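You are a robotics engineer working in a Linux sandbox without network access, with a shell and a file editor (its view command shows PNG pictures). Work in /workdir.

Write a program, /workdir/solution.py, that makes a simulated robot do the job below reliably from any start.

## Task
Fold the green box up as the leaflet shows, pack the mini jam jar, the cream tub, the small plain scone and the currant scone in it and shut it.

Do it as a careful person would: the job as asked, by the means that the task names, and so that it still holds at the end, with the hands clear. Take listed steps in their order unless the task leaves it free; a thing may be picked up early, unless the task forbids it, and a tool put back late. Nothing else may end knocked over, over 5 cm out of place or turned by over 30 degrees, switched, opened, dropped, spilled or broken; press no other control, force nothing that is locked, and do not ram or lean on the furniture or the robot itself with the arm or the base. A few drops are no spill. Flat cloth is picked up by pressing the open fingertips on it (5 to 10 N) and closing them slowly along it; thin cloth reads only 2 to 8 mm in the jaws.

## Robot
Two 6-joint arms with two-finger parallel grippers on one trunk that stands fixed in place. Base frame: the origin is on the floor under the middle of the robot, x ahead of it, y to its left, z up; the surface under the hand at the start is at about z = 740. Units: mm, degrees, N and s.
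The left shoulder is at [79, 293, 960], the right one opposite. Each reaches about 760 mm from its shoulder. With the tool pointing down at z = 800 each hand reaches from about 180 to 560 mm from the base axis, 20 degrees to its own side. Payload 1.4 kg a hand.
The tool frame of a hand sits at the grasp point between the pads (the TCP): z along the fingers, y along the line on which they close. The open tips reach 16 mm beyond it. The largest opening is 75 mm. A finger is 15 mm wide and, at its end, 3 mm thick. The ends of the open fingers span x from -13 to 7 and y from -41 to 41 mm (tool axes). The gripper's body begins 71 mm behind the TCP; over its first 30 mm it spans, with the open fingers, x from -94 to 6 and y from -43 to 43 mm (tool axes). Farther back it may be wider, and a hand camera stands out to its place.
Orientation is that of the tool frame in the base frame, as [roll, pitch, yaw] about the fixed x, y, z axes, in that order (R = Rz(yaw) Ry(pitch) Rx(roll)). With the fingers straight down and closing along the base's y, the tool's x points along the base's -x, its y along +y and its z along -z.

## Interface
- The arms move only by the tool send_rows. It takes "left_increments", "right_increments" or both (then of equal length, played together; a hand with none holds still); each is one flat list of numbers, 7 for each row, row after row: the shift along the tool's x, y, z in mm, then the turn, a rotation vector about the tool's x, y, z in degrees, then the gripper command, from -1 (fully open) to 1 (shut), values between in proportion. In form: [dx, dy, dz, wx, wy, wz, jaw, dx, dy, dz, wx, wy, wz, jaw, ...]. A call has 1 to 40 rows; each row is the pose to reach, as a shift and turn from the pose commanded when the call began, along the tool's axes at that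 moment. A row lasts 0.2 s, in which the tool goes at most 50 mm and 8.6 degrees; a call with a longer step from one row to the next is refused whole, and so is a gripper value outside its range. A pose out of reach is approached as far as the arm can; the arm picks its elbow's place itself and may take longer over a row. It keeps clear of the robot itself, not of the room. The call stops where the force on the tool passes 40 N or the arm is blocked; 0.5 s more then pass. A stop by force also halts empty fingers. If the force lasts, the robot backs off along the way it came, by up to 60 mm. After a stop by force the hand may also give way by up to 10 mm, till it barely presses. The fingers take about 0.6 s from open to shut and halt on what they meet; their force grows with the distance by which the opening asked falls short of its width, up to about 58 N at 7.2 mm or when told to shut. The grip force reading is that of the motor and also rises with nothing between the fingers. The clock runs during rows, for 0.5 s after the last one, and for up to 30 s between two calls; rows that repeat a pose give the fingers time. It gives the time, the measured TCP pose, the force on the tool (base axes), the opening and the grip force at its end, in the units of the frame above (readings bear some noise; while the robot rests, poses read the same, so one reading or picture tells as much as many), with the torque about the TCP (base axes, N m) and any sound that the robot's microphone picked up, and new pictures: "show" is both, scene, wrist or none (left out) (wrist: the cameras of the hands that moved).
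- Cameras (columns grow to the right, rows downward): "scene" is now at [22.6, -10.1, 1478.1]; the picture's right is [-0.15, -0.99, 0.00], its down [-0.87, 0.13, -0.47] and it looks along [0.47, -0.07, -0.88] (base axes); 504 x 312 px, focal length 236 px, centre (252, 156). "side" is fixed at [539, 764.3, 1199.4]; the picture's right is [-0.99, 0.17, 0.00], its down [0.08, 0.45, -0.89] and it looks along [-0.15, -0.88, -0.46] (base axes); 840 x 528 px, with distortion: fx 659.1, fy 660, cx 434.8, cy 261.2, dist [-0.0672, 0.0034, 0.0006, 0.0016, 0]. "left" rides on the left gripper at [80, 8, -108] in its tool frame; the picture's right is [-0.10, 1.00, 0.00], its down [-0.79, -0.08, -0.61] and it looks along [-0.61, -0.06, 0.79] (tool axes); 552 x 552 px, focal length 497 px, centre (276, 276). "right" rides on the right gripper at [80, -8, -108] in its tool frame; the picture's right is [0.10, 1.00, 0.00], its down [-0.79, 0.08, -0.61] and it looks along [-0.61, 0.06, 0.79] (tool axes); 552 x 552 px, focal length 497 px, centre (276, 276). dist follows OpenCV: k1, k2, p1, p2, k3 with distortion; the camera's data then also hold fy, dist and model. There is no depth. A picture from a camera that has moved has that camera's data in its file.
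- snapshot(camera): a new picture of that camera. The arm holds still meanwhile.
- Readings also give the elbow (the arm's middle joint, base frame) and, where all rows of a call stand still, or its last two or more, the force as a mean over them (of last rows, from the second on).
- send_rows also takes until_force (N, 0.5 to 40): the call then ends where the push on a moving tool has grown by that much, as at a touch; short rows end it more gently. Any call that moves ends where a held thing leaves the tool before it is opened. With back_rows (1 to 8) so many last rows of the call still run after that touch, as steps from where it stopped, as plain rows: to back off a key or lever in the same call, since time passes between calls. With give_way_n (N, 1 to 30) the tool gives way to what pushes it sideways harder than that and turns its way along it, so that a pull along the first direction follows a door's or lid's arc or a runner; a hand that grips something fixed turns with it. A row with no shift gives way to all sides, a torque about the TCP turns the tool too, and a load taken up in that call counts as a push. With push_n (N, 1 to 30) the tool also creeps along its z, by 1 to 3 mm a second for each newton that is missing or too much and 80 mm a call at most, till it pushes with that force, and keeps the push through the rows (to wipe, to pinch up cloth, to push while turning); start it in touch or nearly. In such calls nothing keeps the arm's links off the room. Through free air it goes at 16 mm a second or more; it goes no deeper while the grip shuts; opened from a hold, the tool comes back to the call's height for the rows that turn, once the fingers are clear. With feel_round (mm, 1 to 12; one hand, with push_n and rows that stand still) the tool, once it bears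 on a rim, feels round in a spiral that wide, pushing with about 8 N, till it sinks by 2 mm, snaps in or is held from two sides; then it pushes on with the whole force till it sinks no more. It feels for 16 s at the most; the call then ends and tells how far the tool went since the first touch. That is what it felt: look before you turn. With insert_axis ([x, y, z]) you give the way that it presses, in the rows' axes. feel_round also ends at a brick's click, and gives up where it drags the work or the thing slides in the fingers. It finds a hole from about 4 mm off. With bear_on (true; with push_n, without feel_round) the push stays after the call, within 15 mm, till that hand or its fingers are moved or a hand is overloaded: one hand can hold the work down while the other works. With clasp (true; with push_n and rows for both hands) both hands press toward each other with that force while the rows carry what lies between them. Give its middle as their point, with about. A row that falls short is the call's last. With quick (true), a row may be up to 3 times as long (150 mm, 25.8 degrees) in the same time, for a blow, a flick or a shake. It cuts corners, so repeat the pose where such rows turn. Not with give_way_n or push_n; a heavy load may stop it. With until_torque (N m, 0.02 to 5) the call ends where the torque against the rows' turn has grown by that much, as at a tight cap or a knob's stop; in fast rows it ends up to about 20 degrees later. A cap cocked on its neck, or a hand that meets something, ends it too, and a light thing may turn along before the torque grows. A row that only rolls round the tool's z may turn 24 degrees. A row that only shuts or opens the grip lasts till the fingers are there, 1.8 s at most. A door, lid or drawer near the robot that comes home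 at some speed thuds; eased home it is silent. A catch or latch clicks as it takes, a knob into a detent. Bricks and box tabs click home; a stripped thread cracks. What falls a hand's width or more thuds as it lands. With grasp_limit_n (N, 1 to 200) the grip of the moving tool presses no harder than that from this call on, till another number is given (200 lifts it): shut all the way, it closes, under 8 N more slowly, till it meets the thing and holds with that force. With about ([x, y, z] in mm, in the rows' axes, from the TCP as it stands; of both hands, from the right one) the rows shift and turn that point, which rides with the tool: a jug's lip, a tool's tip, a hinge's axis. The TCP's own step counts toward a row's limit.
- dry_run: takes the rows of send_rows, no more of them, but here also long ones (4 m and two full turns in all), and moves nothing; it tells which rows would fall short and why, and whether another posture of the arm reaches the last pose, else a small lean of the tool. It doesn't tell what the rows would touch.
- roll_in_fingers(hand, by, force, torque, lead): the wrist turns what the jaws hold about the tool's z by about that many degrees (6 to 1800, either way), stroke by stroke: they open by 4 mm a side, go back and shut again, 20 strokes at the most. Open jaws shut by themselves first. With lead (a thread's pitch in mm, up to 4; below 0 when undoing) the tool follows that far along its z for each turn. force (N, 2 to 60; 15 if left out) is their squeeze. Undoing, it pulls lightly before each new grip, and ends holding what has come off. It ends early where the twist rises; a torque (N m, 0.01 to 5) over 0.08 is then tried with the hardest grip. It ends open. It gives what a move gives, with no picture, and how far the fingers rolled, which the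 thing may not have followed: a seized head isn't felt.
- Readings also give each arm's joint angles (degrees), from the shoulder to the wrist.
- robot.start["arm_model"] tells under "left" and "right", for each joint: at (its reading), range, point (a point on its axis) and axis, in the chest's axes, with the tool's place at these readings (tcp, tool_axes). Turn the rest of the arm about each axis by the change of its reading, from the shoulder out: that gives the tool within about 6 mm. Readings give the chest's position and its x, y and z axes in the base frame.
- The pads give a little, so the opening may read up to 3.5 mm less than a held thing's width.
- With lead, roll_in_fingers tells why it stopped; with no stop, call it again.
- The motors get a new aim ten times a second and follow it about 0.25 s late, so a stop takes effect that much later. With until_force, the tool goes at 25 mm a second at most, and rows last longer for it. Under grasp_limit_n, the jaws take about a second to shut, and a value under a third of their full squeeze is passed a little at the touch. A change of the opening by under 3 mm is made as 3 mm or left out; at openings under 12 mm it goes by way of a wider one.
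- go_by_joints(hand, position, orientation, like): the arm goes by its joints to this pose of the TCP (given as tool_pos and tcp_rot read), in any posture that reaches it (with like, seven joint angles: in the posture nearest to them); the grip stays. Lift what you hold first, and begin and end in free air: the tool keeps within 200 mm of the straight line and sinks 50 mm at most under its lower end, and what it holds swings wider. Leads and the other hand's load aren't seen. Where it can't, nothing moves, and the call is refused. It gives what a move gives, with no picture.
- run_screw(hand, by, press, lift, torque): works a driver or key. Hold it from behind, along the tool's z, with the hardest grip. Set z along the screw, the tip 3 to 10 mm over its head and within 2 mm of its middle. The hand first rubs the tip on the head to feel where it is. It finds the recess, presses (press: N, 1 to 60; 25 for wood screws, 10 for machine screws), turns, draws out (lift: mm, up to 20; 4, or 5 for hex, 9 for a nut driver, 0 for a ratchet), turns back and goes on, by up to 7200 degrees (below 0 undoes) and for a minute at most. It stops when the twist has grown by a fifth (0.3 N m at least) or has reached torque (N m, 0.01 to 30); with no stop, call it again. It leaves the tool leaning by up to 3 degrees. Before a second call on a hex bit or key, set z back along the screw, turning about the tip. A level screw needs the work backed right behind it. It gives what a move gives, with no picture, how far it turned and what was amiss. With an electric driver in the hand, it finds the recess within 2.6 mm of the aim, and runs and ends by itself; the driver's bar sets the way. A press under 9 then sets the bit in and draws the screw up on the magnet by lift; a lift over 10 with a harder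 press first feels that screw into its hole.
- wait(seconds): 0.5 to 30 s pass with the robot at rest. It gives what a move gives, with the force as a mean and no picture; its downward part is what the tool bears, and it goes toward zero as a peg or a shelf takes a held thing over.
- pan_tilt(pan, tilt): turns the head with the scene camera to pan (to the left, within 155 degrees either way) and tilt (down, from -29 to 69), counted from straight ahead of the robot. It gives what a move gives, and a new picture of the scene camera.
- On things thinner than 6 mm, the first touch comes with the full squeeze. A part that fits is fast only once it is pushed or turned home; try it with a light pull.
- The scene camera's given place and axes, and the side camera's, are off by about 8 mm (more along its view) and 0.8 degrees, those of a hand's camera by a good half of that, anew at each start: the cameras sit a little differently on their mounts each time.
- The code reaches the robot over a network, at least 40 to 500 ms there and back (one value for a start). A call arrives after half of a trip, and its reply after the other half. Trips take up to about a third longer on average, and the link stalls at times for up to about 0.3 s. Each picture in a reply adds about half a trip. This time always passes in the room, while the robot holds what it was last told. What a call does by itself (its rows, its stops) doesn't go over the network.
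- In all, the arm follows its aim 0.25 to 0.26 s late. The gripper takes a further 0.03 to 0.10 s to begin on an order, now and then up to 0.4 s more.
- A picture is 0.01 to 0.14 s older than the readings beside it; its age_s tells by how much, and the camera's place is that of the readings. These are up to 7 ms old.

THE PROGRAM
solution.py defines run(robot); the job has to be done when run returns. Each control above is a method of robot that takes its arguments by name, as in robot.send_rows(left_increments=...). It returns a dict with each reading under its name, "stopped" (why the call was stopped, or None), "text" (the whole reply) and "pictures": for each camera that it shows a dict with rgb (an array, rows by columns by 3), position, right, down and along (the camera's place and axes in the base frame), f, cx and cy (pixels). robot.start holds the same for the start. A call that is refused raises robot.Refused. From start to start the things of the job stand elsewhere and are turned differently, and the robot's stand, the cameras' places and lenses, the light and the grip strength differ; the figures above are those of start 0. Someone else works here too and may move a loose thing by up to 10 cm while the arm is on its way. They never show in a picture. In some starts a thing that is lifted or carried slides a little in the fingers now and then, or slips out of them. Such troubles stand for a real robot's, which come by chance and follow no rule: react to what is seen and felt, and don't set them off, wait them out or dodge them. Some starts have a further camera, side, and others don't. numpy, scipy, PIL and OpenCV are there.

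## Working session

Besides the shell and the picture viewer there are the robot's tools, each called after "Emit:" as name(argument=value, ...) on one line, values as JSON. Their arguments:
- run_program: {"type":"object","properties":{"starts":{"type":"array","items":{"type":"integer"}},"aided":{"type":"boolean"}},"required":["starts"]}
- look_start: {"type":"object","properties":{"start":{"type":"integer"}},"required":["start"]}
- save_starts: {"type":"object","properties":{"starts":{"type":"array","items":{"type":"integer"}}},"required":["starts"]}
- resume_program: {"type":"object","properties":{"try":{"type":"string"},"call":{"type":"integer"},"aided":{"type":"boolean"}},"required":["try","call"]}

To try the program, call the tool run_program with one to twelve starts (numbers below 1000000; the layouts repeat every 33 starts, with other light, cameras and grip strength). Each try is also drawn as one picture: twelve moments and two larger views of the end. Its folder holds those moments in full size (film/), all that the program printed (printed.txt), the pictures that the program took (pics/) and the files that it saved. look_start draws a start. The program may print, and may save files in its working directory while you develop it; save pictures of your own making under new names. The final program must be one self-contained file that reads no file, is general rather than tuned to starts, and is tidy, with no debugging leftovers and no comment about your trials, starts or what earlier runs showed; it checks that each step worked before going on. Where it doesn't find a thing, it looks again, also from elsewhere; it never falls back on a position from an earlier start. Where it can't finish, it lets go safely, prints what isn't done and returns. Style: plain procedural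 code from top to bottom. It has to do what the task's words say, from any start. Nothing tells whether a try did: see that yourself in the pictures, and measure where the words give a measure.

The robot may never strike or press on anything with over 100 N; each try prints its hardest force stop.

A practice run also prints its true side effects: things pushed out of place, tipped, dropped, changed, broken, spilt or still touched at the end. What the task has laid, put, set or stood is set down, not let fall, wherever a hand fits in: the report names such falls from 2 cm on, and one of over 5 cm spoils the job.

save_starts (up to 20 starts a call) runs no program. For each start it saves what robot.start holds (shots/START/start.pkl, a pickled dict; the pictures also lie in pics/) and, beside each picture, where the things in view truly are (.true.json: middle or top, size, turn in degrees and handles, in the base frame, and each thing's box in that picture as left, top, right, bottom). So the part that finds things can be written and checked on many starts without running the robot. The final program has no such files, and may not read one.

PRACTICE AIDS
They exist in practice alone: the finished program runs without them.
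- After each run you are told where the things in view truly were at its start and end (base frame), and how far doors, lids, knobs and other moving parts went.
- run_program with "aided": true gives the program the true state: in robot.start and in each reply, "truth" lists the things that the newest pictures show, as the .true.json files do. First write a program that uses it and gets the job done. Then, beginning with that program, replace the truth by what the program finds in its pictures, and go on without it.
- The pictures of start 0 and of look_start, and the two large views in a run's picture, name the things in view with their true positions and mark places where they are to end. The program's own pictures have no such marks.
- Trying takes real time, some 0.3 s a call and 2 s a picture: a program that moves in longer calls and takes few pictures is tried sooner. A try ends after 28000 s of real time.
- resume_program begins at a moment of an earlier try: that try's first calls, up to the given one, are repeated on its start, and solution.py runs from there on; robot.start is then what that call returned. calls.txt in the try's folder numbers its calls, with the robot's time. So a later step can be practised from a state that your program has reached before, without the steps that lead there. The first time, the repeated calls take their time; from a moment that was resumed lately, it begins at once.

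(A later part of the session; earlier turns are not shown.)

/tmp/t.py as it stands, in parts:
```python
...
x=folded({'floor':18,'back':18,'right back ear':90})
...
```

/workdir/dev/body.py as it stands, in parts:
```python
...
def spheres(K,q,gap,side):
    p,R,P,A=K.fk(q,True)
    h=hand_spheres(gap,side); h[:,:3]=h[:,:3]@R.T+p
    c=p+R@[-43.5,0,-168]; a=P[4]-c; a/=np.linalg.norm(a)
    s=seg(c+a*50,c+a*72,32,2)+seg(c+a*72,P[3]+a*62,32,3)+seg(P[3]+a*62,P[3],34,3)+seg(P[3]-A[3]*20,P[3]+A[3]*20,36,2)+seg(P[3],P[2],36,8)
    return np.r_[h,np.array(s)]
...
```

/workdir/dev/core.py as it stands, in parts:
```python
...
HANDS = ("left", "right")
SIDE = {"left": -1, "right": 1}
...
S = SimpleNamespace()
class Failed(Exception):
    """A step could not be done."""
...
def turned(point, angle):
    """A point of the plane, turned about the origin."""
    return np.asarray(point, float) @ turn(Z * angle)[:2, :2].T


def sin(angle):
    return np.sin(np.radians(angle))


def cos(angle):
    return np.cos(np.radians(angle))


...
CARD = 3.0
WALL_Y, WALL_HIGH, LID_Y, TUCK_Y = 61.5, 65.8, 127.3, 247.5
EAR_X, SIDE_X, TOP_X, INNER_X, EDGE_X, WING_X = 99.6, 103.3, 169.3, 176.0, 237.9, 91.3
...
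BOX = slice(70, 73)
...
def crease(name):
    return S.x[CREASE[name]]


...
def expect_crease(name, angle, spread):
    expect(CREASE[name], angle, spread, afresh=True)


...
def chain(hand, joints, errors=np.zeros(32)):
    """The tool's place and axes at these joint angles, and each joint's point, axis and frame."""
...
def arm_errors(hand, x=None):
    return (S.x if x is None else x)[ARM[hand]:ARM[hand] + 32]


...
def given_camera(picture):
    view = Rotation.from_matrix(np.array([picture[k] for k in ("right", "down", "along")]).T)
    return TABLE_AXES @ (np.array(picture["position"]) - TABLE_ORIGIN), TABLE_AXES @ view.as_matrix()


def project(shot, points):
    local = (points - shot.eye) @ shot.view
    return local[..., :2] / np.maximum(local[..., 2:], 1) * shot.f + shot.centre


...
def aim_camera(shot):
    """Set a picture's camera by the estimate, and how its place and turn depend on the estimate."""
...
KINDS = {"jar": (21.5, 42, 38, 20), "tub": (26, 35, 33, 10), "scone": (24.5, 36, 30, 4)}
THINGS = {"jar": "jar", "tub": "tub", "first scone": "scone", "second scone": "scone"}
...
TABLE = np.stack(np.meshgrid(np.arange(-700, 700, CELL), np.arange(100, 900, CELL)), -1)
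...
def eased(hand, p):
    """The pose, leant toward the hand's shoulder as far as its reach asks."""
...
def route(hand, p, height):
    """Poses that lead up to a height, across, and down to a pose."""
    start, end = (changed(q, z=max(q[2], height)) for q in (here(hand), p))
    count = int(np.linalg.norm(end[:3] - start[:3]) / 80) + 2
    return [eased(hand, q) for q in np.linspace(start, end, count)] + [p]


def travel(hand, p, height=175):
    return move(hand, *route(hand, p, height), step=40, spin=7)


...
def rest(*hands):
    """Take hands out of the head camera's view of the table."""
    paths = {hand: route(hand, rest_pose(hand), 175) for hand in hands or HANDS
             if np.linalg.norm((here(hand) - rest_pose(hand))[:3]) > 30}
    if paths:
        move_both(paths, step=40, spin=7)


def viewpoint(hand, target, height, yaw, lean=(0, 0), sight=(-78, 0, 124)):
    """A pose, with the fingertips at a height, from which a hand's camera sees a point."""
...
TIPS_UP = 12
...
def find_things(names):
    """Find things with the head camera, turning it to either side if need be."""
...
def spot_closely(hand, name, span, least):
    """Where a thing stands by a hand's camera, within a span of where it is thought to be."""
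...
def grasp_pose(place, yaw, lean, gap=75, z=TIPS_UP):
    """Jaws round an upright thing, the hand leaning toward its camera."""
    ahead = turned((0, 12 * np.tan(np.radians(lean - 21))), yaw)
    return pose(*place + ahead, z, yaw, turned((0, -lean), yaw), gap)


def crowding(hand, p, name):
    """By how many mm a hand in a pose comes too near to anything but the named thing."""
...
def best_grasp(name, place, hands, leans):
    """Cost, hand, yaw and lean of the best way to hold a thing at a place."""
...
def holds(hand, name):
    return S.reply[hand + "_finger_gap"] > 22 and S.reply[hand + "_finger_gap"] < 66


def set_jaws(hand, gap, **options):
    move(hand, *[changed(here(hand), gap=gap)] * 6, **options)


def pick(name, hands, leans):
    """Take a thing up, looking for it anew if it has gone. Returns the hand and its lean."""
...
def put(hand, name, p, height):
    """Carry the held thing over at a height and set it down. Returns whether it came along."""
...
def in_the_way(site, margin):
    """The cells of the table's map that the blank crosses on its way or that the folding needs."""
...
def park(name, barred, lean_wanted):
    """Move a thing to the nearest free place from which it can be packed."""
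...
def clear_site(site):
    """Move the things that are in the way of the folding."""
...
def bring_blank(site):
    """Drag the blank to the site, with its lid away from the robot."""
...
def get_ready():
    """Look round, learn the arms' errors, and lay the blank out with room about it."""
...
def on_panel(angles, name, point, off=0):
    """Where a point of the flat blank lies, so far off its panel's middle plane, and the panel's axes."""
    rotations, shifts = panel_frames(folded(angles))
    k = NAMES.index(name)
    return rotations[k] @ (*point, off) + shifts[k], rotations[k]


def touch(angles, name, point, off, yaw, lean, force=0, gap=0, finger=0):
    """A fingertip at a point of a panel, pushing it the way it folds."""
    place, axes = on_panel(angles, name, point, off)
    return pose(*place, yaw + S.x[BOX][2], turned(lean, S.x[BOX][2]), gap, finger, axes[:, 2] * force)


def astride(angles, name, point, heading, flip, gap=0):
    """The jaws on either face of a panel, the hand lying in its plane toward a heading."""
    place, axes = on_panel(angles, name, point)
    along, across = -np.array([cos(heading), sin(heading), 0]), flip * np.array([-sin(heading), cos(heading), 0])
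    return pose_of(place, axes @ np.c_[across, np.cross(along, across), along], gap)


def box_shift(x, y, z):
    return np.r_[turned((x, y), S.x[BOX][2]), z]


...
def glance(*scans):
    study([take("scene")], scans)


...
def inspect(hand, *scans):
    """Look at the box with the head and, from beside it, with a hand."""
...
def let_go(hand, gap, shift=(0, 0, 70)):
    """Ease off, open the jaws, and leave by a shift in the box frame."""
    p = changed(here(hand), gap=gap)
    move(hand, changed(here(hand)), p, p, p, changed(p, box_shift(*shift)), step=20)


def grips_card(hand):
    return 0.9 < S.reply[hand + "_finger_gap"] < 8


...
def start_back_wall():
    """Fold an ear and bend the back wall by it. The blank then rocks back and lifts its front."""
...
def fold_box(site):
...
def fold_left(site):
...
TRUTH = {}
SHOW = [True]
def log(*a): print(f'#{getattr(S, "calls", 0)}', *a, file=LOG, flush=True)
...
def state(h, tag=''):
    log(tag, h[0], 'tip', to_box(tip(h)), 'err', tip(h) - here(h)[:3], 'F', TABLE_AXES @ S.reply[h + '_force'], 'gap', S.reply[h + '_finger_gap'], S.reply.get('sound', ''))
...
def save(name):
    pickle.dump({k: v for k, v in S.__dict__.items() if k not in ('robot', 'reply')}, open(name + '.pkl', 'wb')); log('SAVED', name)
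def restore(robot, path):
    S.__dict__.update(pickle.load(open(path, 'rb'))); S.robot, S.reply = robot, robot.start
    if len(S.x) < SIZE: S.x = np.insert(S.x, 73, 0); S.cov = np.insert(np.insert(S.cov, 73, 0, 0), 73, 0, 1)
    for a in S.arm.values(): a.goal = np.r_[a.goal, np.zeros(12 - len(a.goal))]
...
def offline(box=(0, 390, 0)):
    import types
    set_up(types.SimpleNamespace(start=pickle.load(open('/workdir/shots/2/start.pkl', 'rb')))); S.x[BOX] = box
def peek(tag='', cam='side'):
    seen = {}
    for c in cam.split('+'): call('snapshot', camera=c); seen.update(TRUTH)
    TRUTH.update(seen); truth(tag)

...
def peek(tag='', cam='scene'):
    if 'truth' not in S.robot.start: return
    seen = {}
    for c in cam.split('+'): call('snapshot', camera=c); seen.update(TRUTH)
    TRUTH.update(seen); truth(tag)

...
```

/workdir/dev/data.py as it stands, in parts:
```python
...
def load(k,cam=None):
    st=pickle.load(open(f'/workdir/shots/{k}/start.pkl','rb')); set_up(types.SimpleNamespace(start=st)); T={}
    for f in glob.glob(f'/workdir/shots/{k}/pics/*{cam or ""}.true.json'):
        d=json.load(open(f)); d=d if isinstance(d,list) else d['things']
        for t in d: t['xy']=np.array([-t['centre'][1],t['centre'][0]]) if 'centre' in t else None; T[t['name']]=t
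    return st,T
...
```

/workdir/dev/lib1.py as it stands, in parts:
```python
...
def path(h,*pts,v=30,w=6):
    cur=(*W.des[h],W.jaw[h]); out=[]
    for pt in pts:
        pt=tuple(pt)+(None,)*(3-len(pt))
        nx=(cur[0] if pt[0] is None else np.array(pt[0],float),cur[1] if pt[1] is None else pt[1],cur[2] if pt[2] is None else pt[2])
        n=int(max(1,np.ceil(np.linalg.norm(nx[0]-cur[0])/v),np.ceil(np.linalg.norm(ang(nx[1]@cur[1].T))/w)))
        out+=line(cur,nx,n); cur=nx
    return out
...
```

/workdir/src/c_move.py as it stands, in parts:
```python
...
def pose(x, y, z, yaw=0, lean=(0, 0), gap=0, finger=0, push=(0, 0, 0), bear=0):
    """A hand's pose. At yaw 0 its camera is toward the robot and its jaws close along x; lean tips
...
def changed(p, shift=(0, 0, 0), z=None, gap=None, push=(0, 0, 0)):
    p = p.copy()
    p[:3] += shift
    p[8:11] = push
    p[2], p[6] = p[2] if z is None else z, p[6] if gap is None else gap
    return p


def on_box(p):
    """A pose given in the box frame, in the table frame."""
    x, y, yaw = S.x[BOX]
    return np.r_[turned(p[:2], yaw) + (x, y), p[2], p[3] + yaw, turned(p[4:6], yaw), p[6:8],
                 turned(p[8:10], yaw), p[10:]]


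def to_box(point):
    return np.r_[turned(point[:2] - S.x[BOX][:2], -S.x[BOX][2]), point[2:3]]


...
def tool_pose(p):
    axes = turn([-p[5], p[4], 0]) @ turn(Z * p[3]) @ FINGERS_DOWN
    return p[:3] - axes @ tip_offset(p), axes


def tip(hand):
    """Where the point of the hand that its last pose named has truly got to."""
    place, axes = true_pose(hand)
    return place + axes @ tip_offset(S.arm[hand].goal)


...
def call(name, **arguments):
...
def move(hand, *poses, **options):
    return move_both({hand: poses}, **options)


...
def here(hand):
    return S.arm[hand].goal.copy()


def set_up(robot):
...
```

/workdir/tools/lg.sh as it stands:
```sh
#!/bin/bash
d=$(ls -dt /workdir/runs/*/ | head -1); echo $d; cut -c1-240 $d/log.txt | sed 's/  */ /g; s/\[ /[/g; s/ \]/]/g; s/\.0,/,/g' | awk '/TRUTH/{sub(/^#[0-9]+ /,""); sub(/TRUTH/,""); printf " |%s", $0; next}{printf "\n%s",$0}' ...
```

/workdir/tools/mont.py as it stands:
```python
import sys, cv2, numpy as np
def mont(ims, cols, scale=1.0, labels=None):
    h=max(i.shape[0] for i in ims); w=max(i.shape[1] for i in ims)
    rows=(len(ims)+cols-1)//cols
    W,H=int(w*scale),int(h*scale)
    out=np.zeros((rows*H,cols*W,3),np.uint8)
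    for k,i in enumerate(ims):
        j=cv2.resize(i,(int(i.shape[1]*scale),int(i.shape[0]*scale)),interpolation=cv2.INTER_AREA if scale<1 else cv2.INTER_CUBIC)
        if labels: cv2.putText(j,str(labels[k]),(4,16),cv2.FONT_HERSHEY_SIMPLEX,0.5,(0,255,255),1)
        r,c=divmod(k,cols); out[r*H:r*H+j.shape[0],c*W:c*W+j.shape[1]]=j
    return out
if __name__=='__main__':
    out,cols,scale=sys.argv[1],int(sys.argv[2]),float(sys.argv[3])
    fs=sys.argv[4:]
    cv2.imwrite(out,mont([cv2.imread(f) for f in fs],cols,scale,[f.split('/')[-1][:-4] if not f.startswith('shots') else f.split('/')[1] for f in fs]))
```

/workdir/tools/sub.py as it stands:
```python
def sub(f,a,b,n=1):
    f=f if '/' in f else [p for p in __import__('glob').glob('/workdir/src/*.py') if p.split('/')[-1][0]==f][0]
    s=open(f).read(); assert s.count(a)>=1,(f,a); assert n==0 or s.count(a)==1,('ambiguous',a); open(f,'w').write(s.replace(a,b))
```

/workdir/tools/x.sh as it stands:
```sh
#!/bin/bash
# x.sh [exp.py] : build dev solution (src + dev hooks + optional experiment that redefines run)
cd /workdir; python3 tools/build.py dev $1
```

```bash
cd /workdir && cat > /tmp/p.py <<'E'
import sys; sys.path.insert(0,'/workdir/tools')
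from sub import sub
sub('e','''# Each thing's place in the box, back row first, and how far the hand has to lean there.
SLOTS_IN_BOX = {"first scone": ((-52, 22), 42), "second scone": ((15, 23), 42),
                "tub": ((50, -21), 24), "jar": ((-19, -23), 24)}
''','')
sub('f','''        local = abs(turned(centres[:, :2] - S.x[BOX][:2], -S.x[BOX][2]))
        gaps.append(np.linalg.norm(np.maximum(np.c_[local, centres[:, 2]] - (110, 65, 70), 0), axis=1) - 8)
    return sum(max((radii - gap).max(), 0) for gap in gaps)
''','''        local = np.c_[turned(spheres[:, :2] - S.x[BOX][:2], -S.x[BOX][2]), spheres[:, 2]]
        for middle, half in (((0, 0, 0), (110, 65, 70)), ((0, 65, 0), (150, 8, 250))):
            gaps.append(np.linalg.norm(np.maximum(abs(local - middle) - half, 0), axis=1) - 8)
    return sum(max((spheres[:len(gap), 3] - gap).max(), 0) for gap in gaps)
''')
sub('f','''def put(hand, name, p, height):
    """Carry the held thing over at a height and set it down. Returns whether it came along."""
    if not move(hand, *route(hand, changed(p, z=height, gap=0), height), step=22, spin=5):
        call("wait", seconds=1)
    if holds(hand, name):
        move(hand, *route(hand, changed(p, z=height, gap=0), height), changed(p, (0, 0, -1), gap=0), step=12)
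    arrived = holds(hand, name)
    state(hand, "put " + name)  #DEV
    set_jaws(hand, 2 * KINDS[THINGS[name]][0] + 11, grasp_limit_n=200)
    move(hand, eased(hand, changed(here(hand), z=max(height, 70))), step=20)
    return arrived
''','''def bring(hand, *poses, step=22):
    """Take the held thing through poses. Returns whether it is still in the jaws."""
    poses = [changed(p, gap=0) for p in poses]
    if holds(hand) and not move(hand, *poses, step=step, spin=5):
        call("wait", seconds=1)
        if holds(hand):
            move(hand, poses[-1], step=step, spin=5)
    return holds(hand)


def carry(hand, name, p):
    """Carry the held thing to above a pose, no higher than need be."""
    for height in (66, 100, 160):
        poses = route(hand, changed(p, z=height), height)
        if all(crowding(hand, changed(q, gap=50), name) < 8 for q in poses[1:-2]):
            break
    return bring(hand, *poses)


def set_down(hand, name, *poses):
    """Lower the held thing through poses and open the jaws. Returns whether it came along."""
    arrived = bring(hand, *poses[:-1], changed(poses[-1], -Z), step=12)
    state(hand, "put " + name)  #DEV
    set_jaws(hand, 2 * KINDS[THINGS[name]][0] + 11, grasp_limit_n=200)
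    move(hand, eased(hand, changed(here(hand), z=max(here(hand)[2], 60))), step=20)
    return arrived
''')
sub('f','''def holds(hand, name):
    return S.reply[hand + "_finger_gap"] > 22 and S.reply[hand + "_finger_gap"] < 66
''','''def holds(hand):
    return 22 < S.reply[hand + "_finger_gap"] < 66
''')
sub('f','''            if holds(hand, name):
                return hand, lean''','''            if holds(hand):
                return hand, lean''')
sub('f','WORK_ZONES = ((405, -95, 150), (330, -190, 225))','WORK_ZONES = ((405, -95, 150), (330, -190, 225), (185, 0, 500))')
sub('f','def park(name, barred, lean_wanted):','def park(name, barred):')
sub('f','(0, 12, 22, 32, 42, 50)','(0, 12, 22, 32, 42, 47)')
sub('f','min(lean, lean_wanted)','min(lean, 24)')
sub('f','''        if put(hand, name, grasp_pose(places[k], yaw, lean), 70):
''','''        p = grasp_pose(places[k], yaw, lean)
        carry(hand, name, p)
        if set_down(hand, name, p):
''')
sub('f','park(name, in_the_way(site, 18), SLOTS_IN_BOX[name][1])','park(name, in_the_way(site, 18))')
sub('f','''    bring_blank(site)
    clear_site(site)
''','''    bring_blank(site)
    clear_site(site)
    return site
''')
sub('g','''def fold_box(site):
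    start_back_wall()''','''def fold_box():
    start_back_wall()''')
sub('g','''    fold_left(site)
    save("left")  #DEV
''','''    site = np.array([S.x[BOX][0], 388, 0])
    fold_left(site)
    save("left")  #DEV
''')
sub('f','''    clear_site(site)
    return site
''','''    clear_site(site)
''')
E
python3 /tmp/p.py; cat > src/h_shut.py <<'E'
# ---------------------------------------------------------------- packing

# The places in the box, back row first, and the leans with which a hand gets down to each.
SLOTS_IN_BOX = (((-52, 22), (42, 46)), ((15, 23), (42, 46)), ((50, -21), (24, 19, 29)), ((-19, -23), (24, 19, 29)))


def pack_next(slot, leans):
    """Put the handiest of the things that are still out at a place in the box. Returns whether one is there."""
    waiting = [name for name in THINGS if name not in S.packed]
    find_things(waiting)
    glance()
    cost, name = min((best_grasp(name, S.things[name], HANDS, leans)[0], name) for name in waiting)
    held = pick(name, HANDS, leans) if cost < 20 else None
    if held is None:
        park(name, np.linalg.norm(TABLE - S.x[BOX][:2], axis=2) < 250)
        return False
    hand, lean = held
    side = np.sign(to_box(tip(hand))[0])
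    beside, over, p = (on_box(grasp_pose(place, 0, lean, z=z)) for place, z in (
        ((side * 235, -25), 98), ((slot[0], min(slot[1], -5)), 98), (slot, TIPS_UP + CARD)))
    carry(hand, name, beside)
    bring(hand, beside, over)
    arrived = set_down(hand, name, changed(p, z=58), p)
    if arrived:
        move(hand, changed(over, gap=here(hand)[6]), changed(beside, z=140), step=25)
        S.things[name] = on_box(pose(*slot, 0))[:2]
        S.packed.append(name)
    return arrived


def pack():
    S.packed = []
    for slot, leans in SLOTS_IN_BOX:
        if not any(pack_next(slot, leans) for _ in range(6)):
            raise Failed("the things could not be put in the box")
        save(f"packed{len(S.packed)}")  #DEV
    rest()
    glance()


# ---------------------------------------------------------------- wings, tuck flap and lid

def tuck_grip(hand, lid, tuck, gap=0, force=0):
    """The jaws on the tuck flap, pushing toward the lid's crease."""
    s, angles = SIDE[hand], {"lid": lid, "tuck": tuck}
    p = astride(angles, "tuck", (s * 55, TUCK_Y + 32), 90 - s * 60, -s, gap)
    way = on_panel(angles, "lid", (s * 55, LID_Y))[0] - p[:3]
    return changed(p, push=way / np.linalg.norm(way) * force)


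def hold_tuck(hand):
    for _ in range(3):
        p = tuck_grip(hand, crease("lid"), crease("tuck"), 50)
        away = -tool_pose(p)[1][:, 2]
        travel(hand, changed(p, 75 * away), 150)
        move(hand, p, step=25)
        set_jaws(hand, 0)
        state(hand, "tuck")  #DEV
        if grips_card(hand):
            move(hand, tuck_grip(hand, -1, 0, 0, 5), step=10)
            expect_crease("lid", -1, 1.5)
            expect_crease("tuck", 0, 2)
            return
        leave_tuck(hand)
        glance(("lid", -20, 30))
    raise Failed("the lid could not be gripped")


def leave_tuck(hand, gap=40):
    p = changed(here(hand), gap=gap)
    move(hand, changed(here(hand)), p, p, changed(p, -75 * tool_pose(p)[1][:, 2]), step=20)


def fold_wing(hand):
    """Get behind a wing and press it flat on the lid, so that it stays turned in."""
    s, name = SIDE[hand], hand + " wing"

    def at(angle, force=0):
        heading, tilt = (np.interp(angle, (0, 90, 172), v) for v in ((7, -20, -68), (54, 54, 48)))
        return touch({name: angle}, name, (s * (WING_X + 43), LID_Y + 62), -5, s * 85,
                     (s * tilt * cos(heading), tilt * sin(heading)), force)

    for _ in range(3):
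        start = min(crease(name), 60) - 14
        travel(hand, changed(at(start), box_shift(s * 55, -30, 10)), 140)
        move(hand, changed(at(start), box_shift(s * 35, 0, 0)), at(start), step=25)
        move(hand, *[at(a, np.interp(a - start, (0, 35, 70, 190), (0, 1, 1.8, 2.6))) for a in np.arange(start + 20, 165, 20)],
             at(172, 2.6), at(172, 2.6), step=14)
        peek("flat", "scene+" + hand)  #DEV
        move(hand, at(150, 1), at(120), at(85), changed(at(85), box_shift(s * 50, -30, 20)), step=20)
        expect_crease(name, 97, 2)
        inspect(hand, (name, 0, 110))
        if crease(name) > 88:
            return
    raise Failed(f"the {name} does not stay in")


def fold_wings():
    """One hand holds the lid up by its tuck flap while the other folds a wing. Last, bend the flap."""
    hold_tuck("right")
    fold_wing("left")
    hold_tuck("left")
    leave_tuck("right")
    fold_wing("right")
    move("left", *[tuck_grip("left", lid, tuck, 0, 5) for lid, tuck in ((-8, 15), (-15, 45), (-18, 70), (-18, 96))], step=12)
    peek("bent", "scene+right")  #DEV
    move("left", tuck_grip("left", -12, 72, 0, 2), tuck_grip("left", -6, 52), step=12)
    leave_tuck("left", 30)
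    expect_crease("lid", -2, 4)
    expect_crease("tuck", 45, 5)
    inspect("left", ("lid", -15, 20), ("tuck", 0, 70))


def press_side(hand):
    """Hold the box down by the top of a side wall."""
    s = SIDE[hand]
    p = on_box(pose(s * 99.5, -22, 68, 0, (s * 27, -5)))
    travel(hand, changed(p, z=80), 130)
    move(hand, p, changed(p, push=-8 * Z), changed(p, push=-18 * Z), step=8)


def crush_tuck(hand):
    """Push the tuck flap's edge toward the lid's crease, which bends the flap and not the lid."""
    def at(lid, tuck, force=0, short=0):
        angles = {"lid": lid, "tuck": tuck}
        edge = on_panel(angles, "tuck", (0, 307.8), -1.5)[0]
        way = on_panel(angles, "lid", (0, LID_Y))[0] - edge
        way /= np.linalg.norm(way)
        p = on_box(pose(0, 0, 0, 0, (SIDE[hand] * 22, -max(lid + tuck - 128, 0)), bear=15))
        return changed(p, edge - p[:3] - tool_pose(p)[1] @ (-21.4, 0, -15.4) - way * short, push=way * force)

    lid, tuck = crease("lid"), crease("tuck")
    travel(hand, changed(at(lid + 5, tuck, short=15), box_shift(90, -60, -10)), 150)
    move(hand, changed(at(lid + 5, tuck, short=15), box_shift(0, -30, 0)), at(lid + 3, tuck, short=8), at(lid + 3, tuck), step=25)
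    for stage in ((17, tuck + 6, 1.5), (24, max(tuck + 12, 70), 2.2), (24, 95, 2.5), (24, 117, 3.5), (24, 117, 5)):
        move(hand, at(*stage), step=10)
        peek(stage, "scene+" + hand)  #DEV
    move(hand, at(22, 100, 1), at(17, 62), at(17, 55, short=15), changed(at(17, 55, short=15), box_shift(30, -45, 0)), step=15)
    expect_crease("lid", 0, 5)
    expect_crease("tuck", 57, 3)
    inspect(hand, ("lid", -15, 30), ("tuck", 30, 80))


def cage_pose(hand, lid, tuck, effort=0, slack=0):
    """One fingertip on the tuck flap, with the push that holds both creases; the other over the lid."""
    s, angles = SIDE[hand], {"lid": lid, "tuck": tuck}
    lean = s * np.interp(lid, (0, 50), (32, 12)), -np.interp(lid, (0, 66), (8, 30))
    p = touch(angles, "tuck", (s * 35, TUCK_Y + 34), -1.5, s * 90, lean, 0, 0, -s)
    place, axes = on_panel(angles, "lid", (0, 200), -1.5)
    gap = (place - p[:3]) @ axes[:, 2] / (-s * tool_pose(p)[1][:, 1] @ axes[:, 2]) + slack
    levers = [np.cross(axes[:, 0], p[:3] - on_panel(angles, name, (0, y))[0])
              for name, y in (("lid", LID_Y), ("tuck", TUCK_Y))]
    moments = 56 + 0.8 * lid - 45 * sin(lid), 1.9 * min(20 + tuck - crease("tuck"), 28 + 0.4 * tuck)
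    return changed(p, gap=np.clip(gap, 0, 75), push=effort * np.linalg.pinv(levers) @ moments)


def close_lid(hand):
    """Steer the tuck flap in behind the front wall, and press the lid down with the other finger."""
    s, lid, tuck = SIDE[hand], crease("lid"), crease("tuck")
    p = changed(cage_pose(hand, lid, tuck), gap=55)
    travel(hand, changed(p, box_shift(s * 60, -110, 0), z=238), 238)
    move(hand, changed(p, z=238), p, step=15)
    for stage in ((lid + 6, 78, 1, 12), (max(lid + 12, 20), 92, 1, 8), (max(lid + 18, 30), 105, 1, 4), (42, 112, 1.15, 1),
                  (55, 113, 1.2), (63, 112, 1.2), (69, 110, 1.15), (73, 108, 1.15), (77, 106, 1.15)):
        move(hand, cage_pose(hand, *stage), step=8)
        state(hand, stage); peek("", "scene+" + hand)  #DEV
        if tip(hand)[2] < 80:
            break
    p = here(hand)
    p[:3], p[7] = p[:3] + tool_pose(p)[1][:, 1] * p[7] * p[6], -p[7]
    S.arm[hand].goal, out = p, np.linalg.norm(p[:3] - on_panel({}, "lid", (s * 35, LID_Y))[0])
    for angle, gap, force in ((73, 52, 1.5), (80, 75, 2), (90, 75, 3), (90, 75, 8)):
        move(hand, touch({"lid": angle}, "lid", (s * 35, LID_Y + out), -1.5, s * 90, (s * 12, -30), force, gap, s), step=5)
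        state(hand, angle); peek("", "scene+" + hand)  #DEV
    let_go(hand, 75, (s * 40, -20, 100))
    expect_crease("lid", 90, 2)
    expect_crease("tuck", 90, 2)
    inspect(hand, ("lid", 30, 92))


def shut():
    fold_wings()
    save("wings")  #DEV
    press_side("left")
    crush_tuck("right")
    save("tuck")  #DEV
    close_lid("right")
    let_go("left", 0, (-20, 0, 90))
    rest()
    glance(("lid", 30, 92))


def run(robot):
    set_up(robot)
    get_ready()
    save("ready")  #DEV
    fold_box()
    save("box")  #DEV
    pack()
    save("packed")  #DEV
    shut()
E
cat tools/build.py; cat > exp/e9.py <<'E'
def run(robot):
    restore(robot,'/workdir/runs/076_start2/box.pkl'); SHOW[0]=False; pack(); save('packed'); shut()
E
tools/x.sh exp/e9.py
```

```text
"""build.py dev [exp.py] -> dev/core.py + solution.py (with hooks) ; build.py final -> clean solution.py"""
import glob,sys
src=''.join(open(f).read() for f in sorted(glob.glob('/workdir/src/*.py')))
if sys.argv[1]=='final':
    open('/workdir/solution.py','w').write(''.join(l for l in src.splitlines(True) if '#DEV' not in l).rstrip()+'\n')
else:
    src+='\n'+open('/workdir/dev/devtools.py').read(); open('/workdir/dev/core.py','w').write(src)
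    open('/workdir/solution.py','w').write(src+'\n'+(open(sys.argv[2]).read() if len(sys.argv)>2 else ''))
```

Emit:
resume_program(try="076_start2", call=305, aided=true)

```text
start 2: the program crashed; ended at 820 s after 95 calls; force stops 0; side effects: none; picture: runs/077_start2/film.png
truly, at the start (base frame, mm): green box middle [388.0, -44.0, 742.0], turned -90.0 degrees; mini jam jar middle [568.0, -282.0, 761.0], turned -25.0 degrees; green box inside top [392.0, -44.0, 743.0], turned -90.0 degrees; cream tub middle [515.0, -431.0, 757.0], turned -10.0 degrees; small plain scone middle [658.0, 192.0, 758.0], turned 87.0 degrees; currant scone middle [363.0, 282.0, 758.0], turned 44.0 degrees; green box right front ear middle [295.0, -171.0, 742.0], turned to -0.0 degrees (shut 90.0, open 0.0); green box left front ear middle [295.0, 84.0, 742.0], turned to -0.0 degrees (shut 90.0, open 0.0); green box right outer wall middle [389.0, -180.0, 742.0], turned to 0.0 degrees (shut 90.0, open 0.0); green box right wall top middle [389.0, -216.0, 742.0], turned to -0.0 degrees (shut 90.0, open 0.0); green box right inner wall middle [389.0, -252.0, 742.0], turned to -0.0 degrees (shut 90.0, open 0.0); green box front wall middle [294.0, -44.0, 742.0], turned to -0.0 degrees (shut 90.0, open 0.0); green box left outer wall middle [388.0, 93.0, 742.0], turned to 0.0 degrees (shut 90.0, open 0.0); green box right back ear middle [482.0, -171.0, 742.0], turned to -0.0 degrees (shut 90.0, open 0.0); green box left wall top middle [388.0, 129.0, 742.0], turned to -0.0 degrees (shut 90.0, open 0.0); green box left inner wall middle [388.0, 165.0, 742.0], turned to -0.0 degrees (shut 90.0, open 0.0)
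truly, at the end (base frame, mm): green box middle [379.0, 0.0, 741.0], turned -90.0 degrees; mini jam jar middle [403.0, 48.0, 764.0], turned -26.0 degrees; green box inside top [383.0, 0.0, 743.0], turned -90.0 degrees; cream tub middle [403.0, -16.0, 760.0], turned 6.0 degrees; small plain scone middle [658.0, 192.0, 758.0], turned 87.0 degrees; currant scone middle [354.0, -50.0, 761.0], turned 77.0 degrees; green box left lid wing middle [443.0, 117.0, 868.0], turned to 0.5 degrees (shut 90.0, open 0.0); gingerbread chimney middle [499.0, 387.0, 784.0], turned -90.0 degrees; green box left back ear middle [413.0, 100.0, 774.0], turned to 89.5 degrees (shut 90.0, open 0.0); green box back wall middle [441.0, 0.0, 775.0], turned to 89.1 degrees (shut 90.0, open 0.0); green box lid middle [443.0, 0.0, 867.0], turned to -0.3 degrees (shut 90.0, open 0.0); green box left wall top middle [379.0, 101.0, 808.0], turned to 81.7 degrees (shut 90.0, open 0.0); green box left outer wall middle [379.0, 104.0, 775.0], turned to 89.6 degrees (shut 90.0, open 0.0); green box left inner wall middle [379.0, 97.0, 776.0], turned to 97.6 degrees (shut 90.0, open 0.0); doorway gable middle [599.0, 470.0, 815.0], turned -90.0 degrees; gingerbread roof panel middle [549.0, 470.0, 798.0], turned -90.0 degrees
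truly, parts that move: green box right front ear turns from 90 (shut) to 0 (open) degrees: -0 at the start, -40.4 to 172 on the way, 89.5 at the end; green box left front ear turns from 90 (shut) to 0 (open) degrees: -0 at the start, -40.6 to 172 on the way, 89.5 at the end; green box right outer wall turns from 90 (shut) to 0 (open) degrees: 0 at the start, 0 to 90.4 on the way, 89.6 at the end; green box right wall top turns from 90 (shut) to 0 (open) degrees: -0 at the start, -0 to 98.4 on the way, 82.8 at the end; green box right inner wall turns from 90 (shut) to 0 (open) degrees: -0 at the start, -0 to 106.1 on the way, 96.5 at the end; green box front wall turns from 90 (shut) to 0 (open) degrees: -0 at the start, -0 to 94.3 on the way, 89.1 at the end; green box left outer wall turns from 90 (shut) to 0 (open) degrees: 0 at the start, 0 to 90.4 on the way, 89.6 at the end; green box right back ear turns from 90 (shut) to 0 (open) degrees: -0 at the start, -0 to 90.8 on the way, 89.5 at the end
Traceback (most recent call last):
  File "solution.py", line 2001, in run
    restore(robot,'/workdir/runs/076_start2/box.pkl'); SHOW[0]=False; pack(); save('packed'); shut()
                                                                      ~~~~^^
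  File "solution.py", line 1709, in pack
    if not any(pack_next(slot, leans) for _ in range(6)):
           ~~~^^^^^^^^^^^^^^^^^^^^^^^^^^^^^^^^^^^^^^^^^^
  File "solution.py", line 1709, in <genexpr>
    if not any(pack_next(slot, leans) for _ in range(6)):
               ~~~~~~~~~^^^^^^^^^^^^^
  File "solution.py", line 1690, in pack_next
    park(name, np.linalg.norm(TABLE - S.x[BOX][:2], axis=2) < 250)
    ~~~~^^^^^^^^^^^^^^^^^^^^^^^^^^^^^^^^^^^^^^^^^^^^^^^^^^^^^^^^^^
  File "solution.py", line 1118, in park
    held = pick(name, HANDS, (0, 12, 22, 32, 42, 47))
  File "solution.py", line 1041, in pick
    raise Failed(f"the {name} could not be picked up")
<run_path>.Failed: the second scone could not be picked up
```

```bash
cd /workdir && tools/lg.sh 90
```

```text
/workdir/runs/077_start2/
#307 spotted {'jar': array([424., 396.]), 'tub': array([422., 519.]), 'first scone': array([-466., 303.]), 'second scone': array([-198., 659.])} []
#308 aligned [0.8 2.2 0.2] []
#308 CMP [-2.8 386.8 0.9] d[-6.8 1.8 -0.1] Fr=88? Ba=89? lOu=91? lTo=90? lIn=90? lFrEa=90? lBaEa=90? rOu=89? rTo=90? rIn=90? rFrEa=90? rBaEa=90?
#308 grasp jar 3.1 right -20 42
#310 close jar [array([4.5, 3.4])] [array([428.8, 399.7])]
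#312 close jar [array([1. , 8.6])] [array([429.8, 408.3])]
#314 closed jar r tip [432.7 9.6 10.] err [-0.7 -0.7 -2.] F [-0.9 -0.1 1.8] gap 42.3 
#315 EXTRA {'stopped in row 4 (right hand)': 'the held thing left the tool; the commanded pose is now the measured one'}
#315 STOP stopped in row 4 (right hand): the held thing left the tool; the commanded pose is now the measured one []
#318 spotted {'jar': array([424., 398.])} []
#318 grasp jar 3.1 right -20 42
#320 close jar [array([4.2, 2.8])] [array([427.9, 400.4])]
#322 close jar [array([0.9, 7.3])] [array([428.8, 407.7])]
#324 closed jar r tip [432.1 9.6 10.3] err [-0.3 -1.4 -1.7] F [-0.3 -0.7 2.9] gap 42.1 
#328 put jar r tip [-52. 25.6 12.8] err [-0. -1. -1.2] F [-0.3 0.1 3.1] gap 42.1 
#331 SAVED packed1
#333 spotted {'tub': array([422., 519.]), 'first scone': array([-467., 303.]), 'second scone': array([-198., 660.])} []
#334 aligned [-5.2 2.2 -2.] []
#334 CMP [-10.8 383.3 -1.3] d[-6.8 2.3 -0.3] Fr=88? Ba=89? lOu=91? lTo=90? lIn=90? lFrEa=90? lBaEa=90? rOu=88? rTo=90? rIn=90? rFrEa=90? rBaEa=90?
#334 grasp tub 3.7 right -15 42
#336 close tub [array([2.3, 1.7])] [array([424.4, 520.7])]
#338 close tub [array([0.2, -0.5])] [array([424.6, 520.2])]
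#340 closed tub r tip [433.6 150.8 11.] err [0.6 -0.9 -1.] F [-0.5 0.1 2.3] gap 50.9 
#344 put tub r tip [15.4 29. 13.7] err [0.4 1.4 -0.3] F [-1. -0.6 2.] gap 50.9 
#347 SAVED packed2
#349 spotted {'first scone': array([-467., 303.]), 'second scone': array([-196., 660.])} []
#350 aligned [-4.5 6. -0.2] []
#350 CMP [-11.1 383.5 -1.3] d[-7.1 2.5 -0.3] Fr=88? Ba=89? lOu=90? lTo=90? lIn=90? lFrEa=90? lBaEa=90? rOu=88? rTo=90? rIn=90? rFrEa=90? rBaEa=90?
#350 grasp first scone 2.6 left 55 24
#352 close first scone [array([0.6, 5.])] [array([-466.5, 307.6])]
#354 close first scone [array([-1.5, -2.5])] [array([-468. , 305.1])]
#356 closed first scone l tip [-450.8 -85.1 8.6] err [3.3 0.9 -3.4] F [-0.5 0.1 1.7] gap 41.8 
#360 put first scone l tip [52.9 -23. 13.6] err [2.9 -2.7 -0.4] F [0.5 0.6 0.9] gap 41.8 
#363 SAVED packed3
#365 spotted {'second scone': array([-197., 660.])} []
#366 aligned [4.5 -2.2 0.] []
#366 CMP [-7.2 381.3 0.] d[-7.2 2.3 0.] Fr=88? Ba=89? lOu=90? lTo=90? lIn=90? lFrEa=90? lBaEa=90? rOu=88? rTo=90? rIn=90? rFrEa=90? rBaEa=90?
#366 grasp second scone 3.7 left -10 32
#368 close second scone [array([0.4, 0.2])] [array([-197. , 660.5])]
#370 close second scone [] []
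#372 spotted {'second scone': array([-197., 659.])} []
#372 grasp second scone 3.7 left -10 32
#374 close second scone [array([-0.6, 1.3])] [array([-197.4, 660.1])]
#376 close second scone [] []
#378 spotted {'second scone': array([-197., 658.])} []
#378 grasp second scone 3.7 left -10 32
#380 close second scone [array([-0.5, 2.6])] [array([-197.4, 660.8])]
#382 close second scone [] []
#384 spotted {'second scone': array([-197., 658.])} []
#384 grasp second scone 3.7 left -10 32
#386 close second scone [array([0.5, 2.7])] [array([-197. , 661.2])]
#388 close second scone [] []
#390 spotted {'second scone': array([-197., 661.])} []
#390 grasp second scone 3.7 left -10 32
#392 close second scone [array([0.1, -1.1])] [array([-197.3, 659.5])]
#394 close second scone [] []
#396 spotted {'second scone': array([-197., 659.])} []
#396 grasp second scone 3.7 left -10 32
#398 close second scone [array([-0. , 0.9])] [array([-196.9, 660.1])]
#400 close second scone [] []
    held = pick(name, HANDS, (0, 12, 22, 32, 42, 47))
  File "solution.py", line 1041, in pick
    raise Failed(f"the {name} could not be picked up")
<run_path>.Failed: the second scone could not be picked up
```

```bash
cd /workdir && ls runs/077_start2/pics | grep png | tr '\n' ' '; rm -f view/a.png; f=$(ls runs/077_start2/pics/*left.png | head -4 | tr '\n' ' '); g=$(ls runs/077_start2/pics/*right.png | head -2| tr '\n' ' '); python3 tools/mont.py view/a.png 3 0.7 $f $g
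```

```text
358_right.png 360_scene.png 361_scene.png 363_right.png 365_right.png 371_scene.png 373_right.png 375_right.png 387_scene.png 388_scene.png 390_right.png 392_right.png 403_scene.png 404_scene.png 406_left.png 408_left.png 419_scene.png 420_scene.png 422_left.png 424_left.png 426_scene.png 428_left.png 430_left.png 432_scene.png 434_left.png 436_left.png 438_scene.png 440_left.png 442_left.png 444_scene.png 446_left.png 448_left.png 450_scene.png 452_left.png 454_left.png 
```

View /workdir/view/a.png

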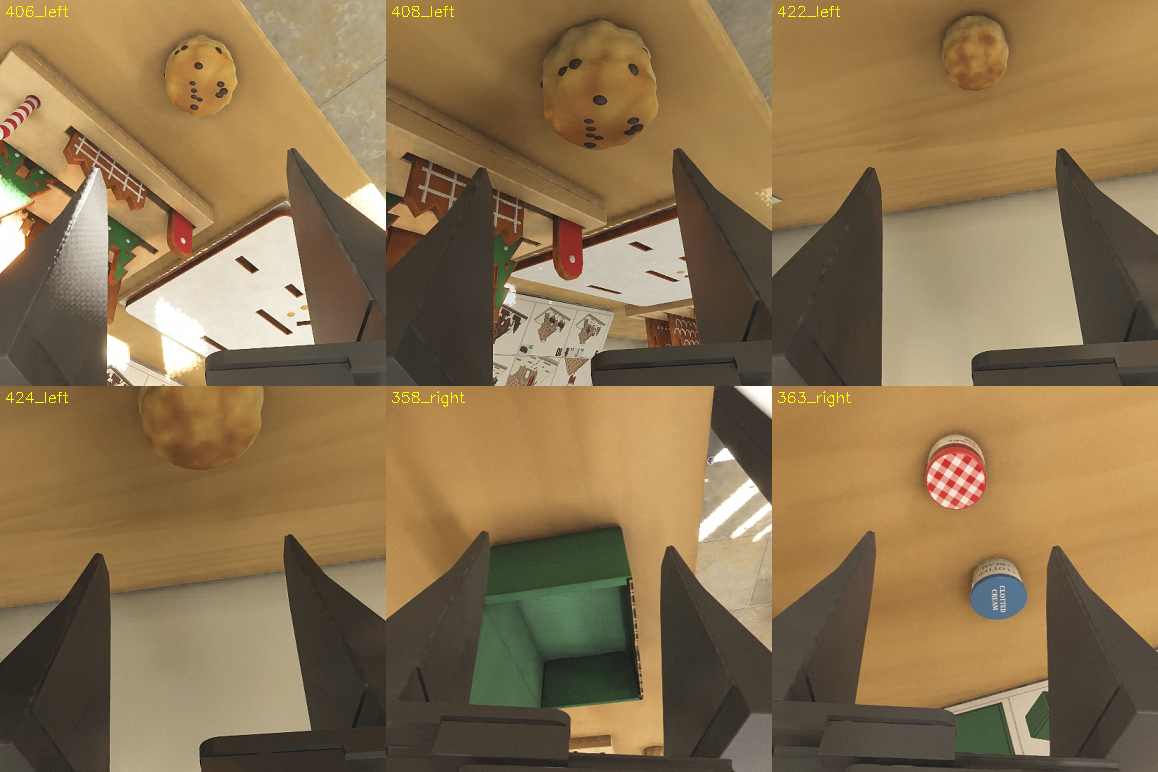

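```bash
cd /workdir && cat > /tmp/t4.py <<'E'
import sys; sys.path.insert(0,'/workdir/dev')
from core import *
import types
offline(); S.__dict__.update(pickle.load(open('/workdir/runs/077_start2/packed3.pkl','rb')))
M=np.loadtxt('/workdir/runs/077_start2/moves.txt')
for r in M[-8:]:
    h='left' if r[0]<0 else 'right'; g=r[1:13]; j=r[13:19]; c=r[19:25]; a=r[25:31]
    pl,ax=chain(h,a,arm_errors(h))[:2]
    print(h,g[:7],'tip',pl+ax@(2,0,16),'j',j,'act-j',a-j)
for l in (19,24,29,32,36,42):
    print(l,best_grasp('second scone',S.things['second scone'],HANDS,[l]))
E
python3 /tmp/t4.py
```

```text
left [-210.3  583.6  150.    -9.7   -4.2  -24.6   75. ] tip [-203.8  582.1  157.3] j [ 9.1 50.4 50.5 56.7 87.3  2. ] act-j [ 0.6 -2.   2.3 -1.6 -0.3 -0. ]
left [-196.6  663.5   58.    -9.7   -5.4  -31.5   75. ] tip [-190.8  657.4   49.1] j [ 9.2 75.6 25.  50.1 87.3  2.2] act-j [ 0.7  0.2  1.2 -0.1  0.1  0.2]
left [-490.  215.  205.   30.    0.    0.   75.] tip [-488.5  216.   204.1] j [-47.2   5.7 104.3  72.9  87.8 -14.8] act-j [ 0.2 -0.5  0.6 -0.6 -0.4 -0.1]
left [-210.2  585.8  150.    -9.7   -4.2  -24.6   75. ] tip [-203.   586.4  164.9] j [ 9.  51.2 49.1 57.4 87.3  2. ] act-j [ 0.7 -1.3 -0.6  0.5 -0.1 -0.1]
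left [-196.9  661.8   58.    -9.7   -5.4  -31.5   75. ] tip [-189.8  657.4   54.1] j [ 9.2 73.8 28.5 48.3 87.3  2.2] act-j [ 0.8  0.9 -1.3  1.4  0.2  0.4]
left [-490.  215.  205.   30.    0.    0.   75.] tip [-488.7  216.9  203.6] j [-47.2   5.7 104.3  72.9  87.8 -14.8] act-j [ 0.2 -0.1  0.3 -0.4 -0.5 -0. ]
left [-209.8  584.4  150.    -9.8   -4.2  -24.6   75. ] tip [-202.2  583.9  163.7] j [ 9.1 50.8 49.9 57.  87.3  2. ] act-j [ 0.8 -2.4  1.7 -1.2  0.1 -0. ]
left [-196.5  662.4   58.    -9.8   -5.4  -31.5   75. ] tip [-189.   658.1   58.5] j [ 9.2 74.5 27.2 49.  87.3  2.1] act-j [ 0.8 -0.4  0.5  0.5  0.2  0.3]
19 (np.float64(inf), 'left', np.float64(-99.80206935577802), 19)
24 (np.float64(inf), 'left', np.float64(-99.80206935577802), 24)
29 (np.float64(inf), 'left', np.float64(-99.80206935577802), 29)
32 (np.float64(3.7093800479839807), 'left', np.float64(-9.802069355778011), 32)
36 (np.float64(3.9760467146506473), 'left', np.float64(-9.802069355778011), 36)
42 (np.float64(4.376046714650648), 'left', np.float64(-9.802069355778011), 42)
```

```bash
cd /workdir/runs/077_start2 && for k in 422 424 430 436 408; do python3 -c "
import json;d=json.load(open('pics/${k}_left.json'));print({k:d[k] for k in d if k in('position','along','age_s')})"; done; sed -n '366,372p' calls.txt | cut -c1-200; cat pics/424_left.true.json | head -c 600
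```

```text
{'position': [466.6, 230.7, 977.4], 'along': [0.8488, -0.2276, -0.4772], 'age_s': 0.113}
{'position': [534.8, 216.1, 859.6], 'along': [0.8883, -0.2264, -0.3995], 'age_s': 0.109}
{'position': [536.5, 215.8, 869.7], 'along': [0.8963, -0.2326, -0.3774], 'age_s': 0.093}
{'position': [537.1, 216.5, 866.8], 'along': [0.8952, -0.231, -0.3811], 'age_s': 0.093}
{'position': [237.6, 364.3, 878.1], 'along': [0.5442, 0.6522, -0.5278], 'age_s': 0.105}
366 742.9 s snapshot
367 748.1 s send_rows
368 748.5 s snapshot
369 751.0 s send_rows
370 751.4 s snapshot
371 756.5 s send_rows
372 757.0 s snapshotcat: pics/424_left.true.json: No such file or directory
```

```bash
cd /workdir && cat >> /tmp/t4.py <<'E'
from PIL import Image
import json
ims=[]
for r,k in ((M[-5],446),(M[-4],448),(M[-2],452),(M[-1],454)):
    d=json.load(open(f'/workdir/runs/077_start2/pics/{k}_left.json'))
    shot=types.SimpleNamespace(camera='left',joints=r[25:31],f=d['f'],centre=np.array([d['cx'],d['cy']])); aim_camera(shot)
    im=cv2.imread(f'/workdir/runs/077_start2/pics/{k}_left.png'); print(shot.eye,shot.view[:,2],given_camera(d)[0],given_camera(d)[1][:,2]*100,d['f'],d['cx'],d['cy'])
    for z in (0,36):
        P=np.array([(-197+24*cos(a),660+24*sin(a),z) for a in range(0,360,15)]); cv2.polylines(im,[np.int32(project(shot,P))],True,(255,0,0),1)
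    ims.append(cv2.resize(im,None,fx=.6,fy=.6))
cv2.imwrite('/workdir/view/a.png',np.hstack(ims))
E
rm view/a.png; python3 /tmp/t4.py | tail -4
```

```text
[-232.   469.1  233. ] [ 0.2  0.9 -0.4] [-230.   467.   242.2] [ 22.6  85.2 -47.2] 496.6 276.0 276.0
[-218.7  535.   112.5] [ 0.2  0.9 -0.4] [-215.8  534.6  119.7] [ 22.5  88.9 -39.8] 496.6 276.0 276.0
[-231.4  466.2  231. ] [ 0.2  0.9 -0.4] [-230.2  464.   240.6] [ 22.8  85.3 -46.9] 496.6 276.0 276.0
[-218.4  535.4  116. ] [ 0.2  0.9 -0.4] [-215.9  534.9  124.8] [ 23.   89.1 -39.1] 496.6 276.0 276.0
```

View /workdir/view/a.png

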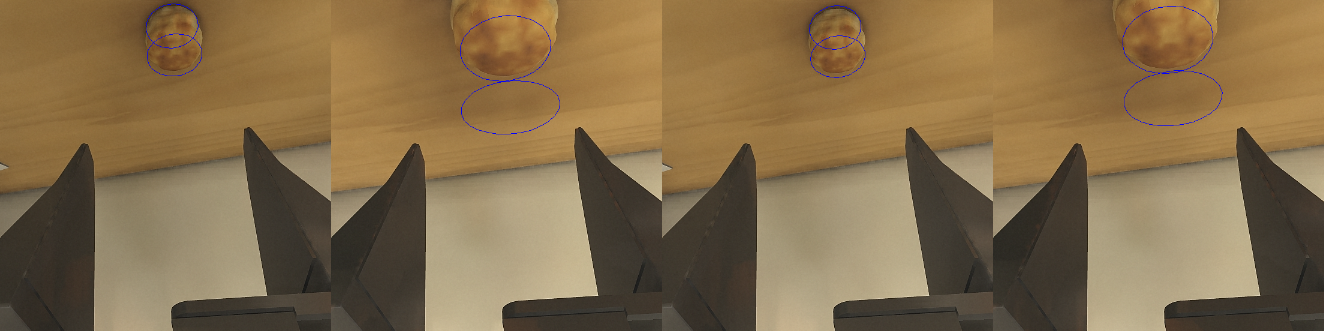

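```bash
cd /workdir && cat > exp/e9.py <<'E'
def run(robot):
    restore(robot,'/workdir/runs/077_start2/packed3.pkl'); SHOW[0]=False; h='left'; name='second scone'
    rest(); place=S.things[name]
    travel(h,viewpoint(h,np.r_[place,30],150,-10,sight=(-45,0,124)))
    for k in range(2): spot_closely(h,name,60,.3); state(h); log(TRUTH.get('small plain scone'))
    travel(h,changed(grasp_pose(place,-10,32),z=58),100); state(h)
    for k in range(3): spot_closely(h,name,60,.2); state(h); log(TRUTH.get('small plain scone'))
    call('snapshot',camera='side'); call('snapshot',camera='scene')
E
tools/x.sh exp/e9.py
```

```text
(no output)
```

Emit:
resume_program(try="077_start2", call=363, aided=true)

```text
start 2: the program ran to its end; ended at 752 s after 10 calls; force stops 0; side effects: none; picture: runs/078_start2/film.png
truly, at the start (base frame, mm): green box middle [388.0, -44.0, 742.0], turned -90.0 degrees; mini jam jar middle [568.0, -282.0, 761.0], turned -25.0 degrees; green box inside top [392.0, -44.0, 743.0], turned -90.0 degrees; cream tub middle [515.0, -431.0, 757.0], turned -10.0 degrees; small plain scone middle [658.0, 192.0, 758.0], turned 87.0 degrees; currant scone middle [363.0, 282.0, 758.0], turned 44.0 degrees; green box right front ear middle [295.0, -171.0, 742.0], turned to -0.0 degrees (shut 90.0, open 0.0); green box left front ear middle [295.0, 84.0, 742.0], turned to -0.0 degrees (shut 90.0, open 0.0); green box right outer wall middle [389.0, -180.0, 742.0], turned to 0.0 degrees (shut 90.0, open 0.0); green box right wall top middle [389.0, -216.0, 742.0], turned to -0.0 degrees (shut 90.0, open 0.0); green box right inner wall middle [389.0, -252.0, 742.0], turned to -0.0 degrees (shut 90.0, open 0.0); green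 box front wall middle [294.0, -44.0, 742.0], turned to -0.0 degrees (shut 90.0, open 0.0); green box left outer wall middle [388.0, 93.0, 742.0], turned to 0.0 degrees (shut 90.0, open 0.0); green box right back ear middle [482.0, -171.0, 742.0], turned to -0.0 degrees (shut 90.0, open 0.0); green box left wall top middle [388.0, 129.0, 742.0], turned to -0.0 degrees (shut 90.0, open 0.0); green box left inner wall middle [388.0, 165.0, 742.0], turned to -0.0 degrees (shut 90.0, open 0.0)
truly, at the end (base frame, mm): green box middle [381.0, 1.0, 741.0], turned -90.0 degrees; mini jam jar middle [404.0, 47.0, 764.0], turned -26.0 degrees; green box inside top [385.0, 1.0, 743.0], turned -90.0 degrees; cream tub middle [406.0, -15.0, 760.0], turned 5.0 degrees; small plain scone middle [658.0, 192.0, 758.0], turned 87.0 degrees; currant scone middle [355.0, -45.0, 761.0], turned 74.0 degrees; green box left lid wing middle [445.0, 117.0, 868.0], turned to 0.5 degrees (shut 90.0, open 0.0); gingerbread chimney middle [499.0, 387.0, 784.0], turned -90.0 degrees; green box left wall top middle [381.0, 101.0, 808.0], turned to 81.7 degrees (shut 90.0, open 0.0); green box left outer wall middle [381.0, 105.0, 775.0], turned to 89.6 degrees (shut 90.0, open 0.0); green box back wall middle [443.0, 1.0, 775.0], turned to 89.1 degrees (shut 90.0, open 0.0); green box left inner wall middle [381.0, 97.0, 776.0], turned to 97.6 degrees (shut 90.0, open 0.0); doorway gable middle [599.0, 470.0, 815.0], turned -90.0 degrees; green box lid middle [444.0, 1.0, 867.0], turned to -0.2 degrees (shut 90.0, open 0.0); gingerbread roof panel middle [549.0, 470.0, 798.0], turned -90.0 degrees; pointed fir biscuit middle [449.0, 422.0, 791.0], turned -90.0 degrees
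truly, parts that move: green box right front ear turns from 90 (shut) to 0 (open) degrees: -0 at the start, -0 to 89.5 on the way, 89.5 at the end; green box left front ear turns from 90 (shut) to 0 (open) degrees: -0 at the start, -0 to 89.5 on the way, 89.5 at the end; green box right outer wall turns from 90 (shut) to 0 (open) degrees: 0 at the start, 0 to 89.6 on the way, 89.6 at the end; green box right wall top turns from 90 (shut) to 0 (open) degrees: -0 at the start, -0 to 82.9 on the way, 82.9 at the end; green box right inner wall turns from 90 (shut) to 0 (open) degrees: -0 at the start, -0 to 96.5 on the way, 96.4 at the end; green box front wall turns from 90 (shut) to 0 (open) degrees: -0 at the start, -0 to 89.1 on the way, 89.1 at the end; green box left outer wall turns from 90 (shut) to 0 (open) degrees: 0 at the start, 0 to 89.6 on the way, 89.6 at the end; green box right back ear turns from 90 (shut) to 0 (open) degrees: -0 at the start, -0 to 89.5 on the way, 89.5 at the end
```

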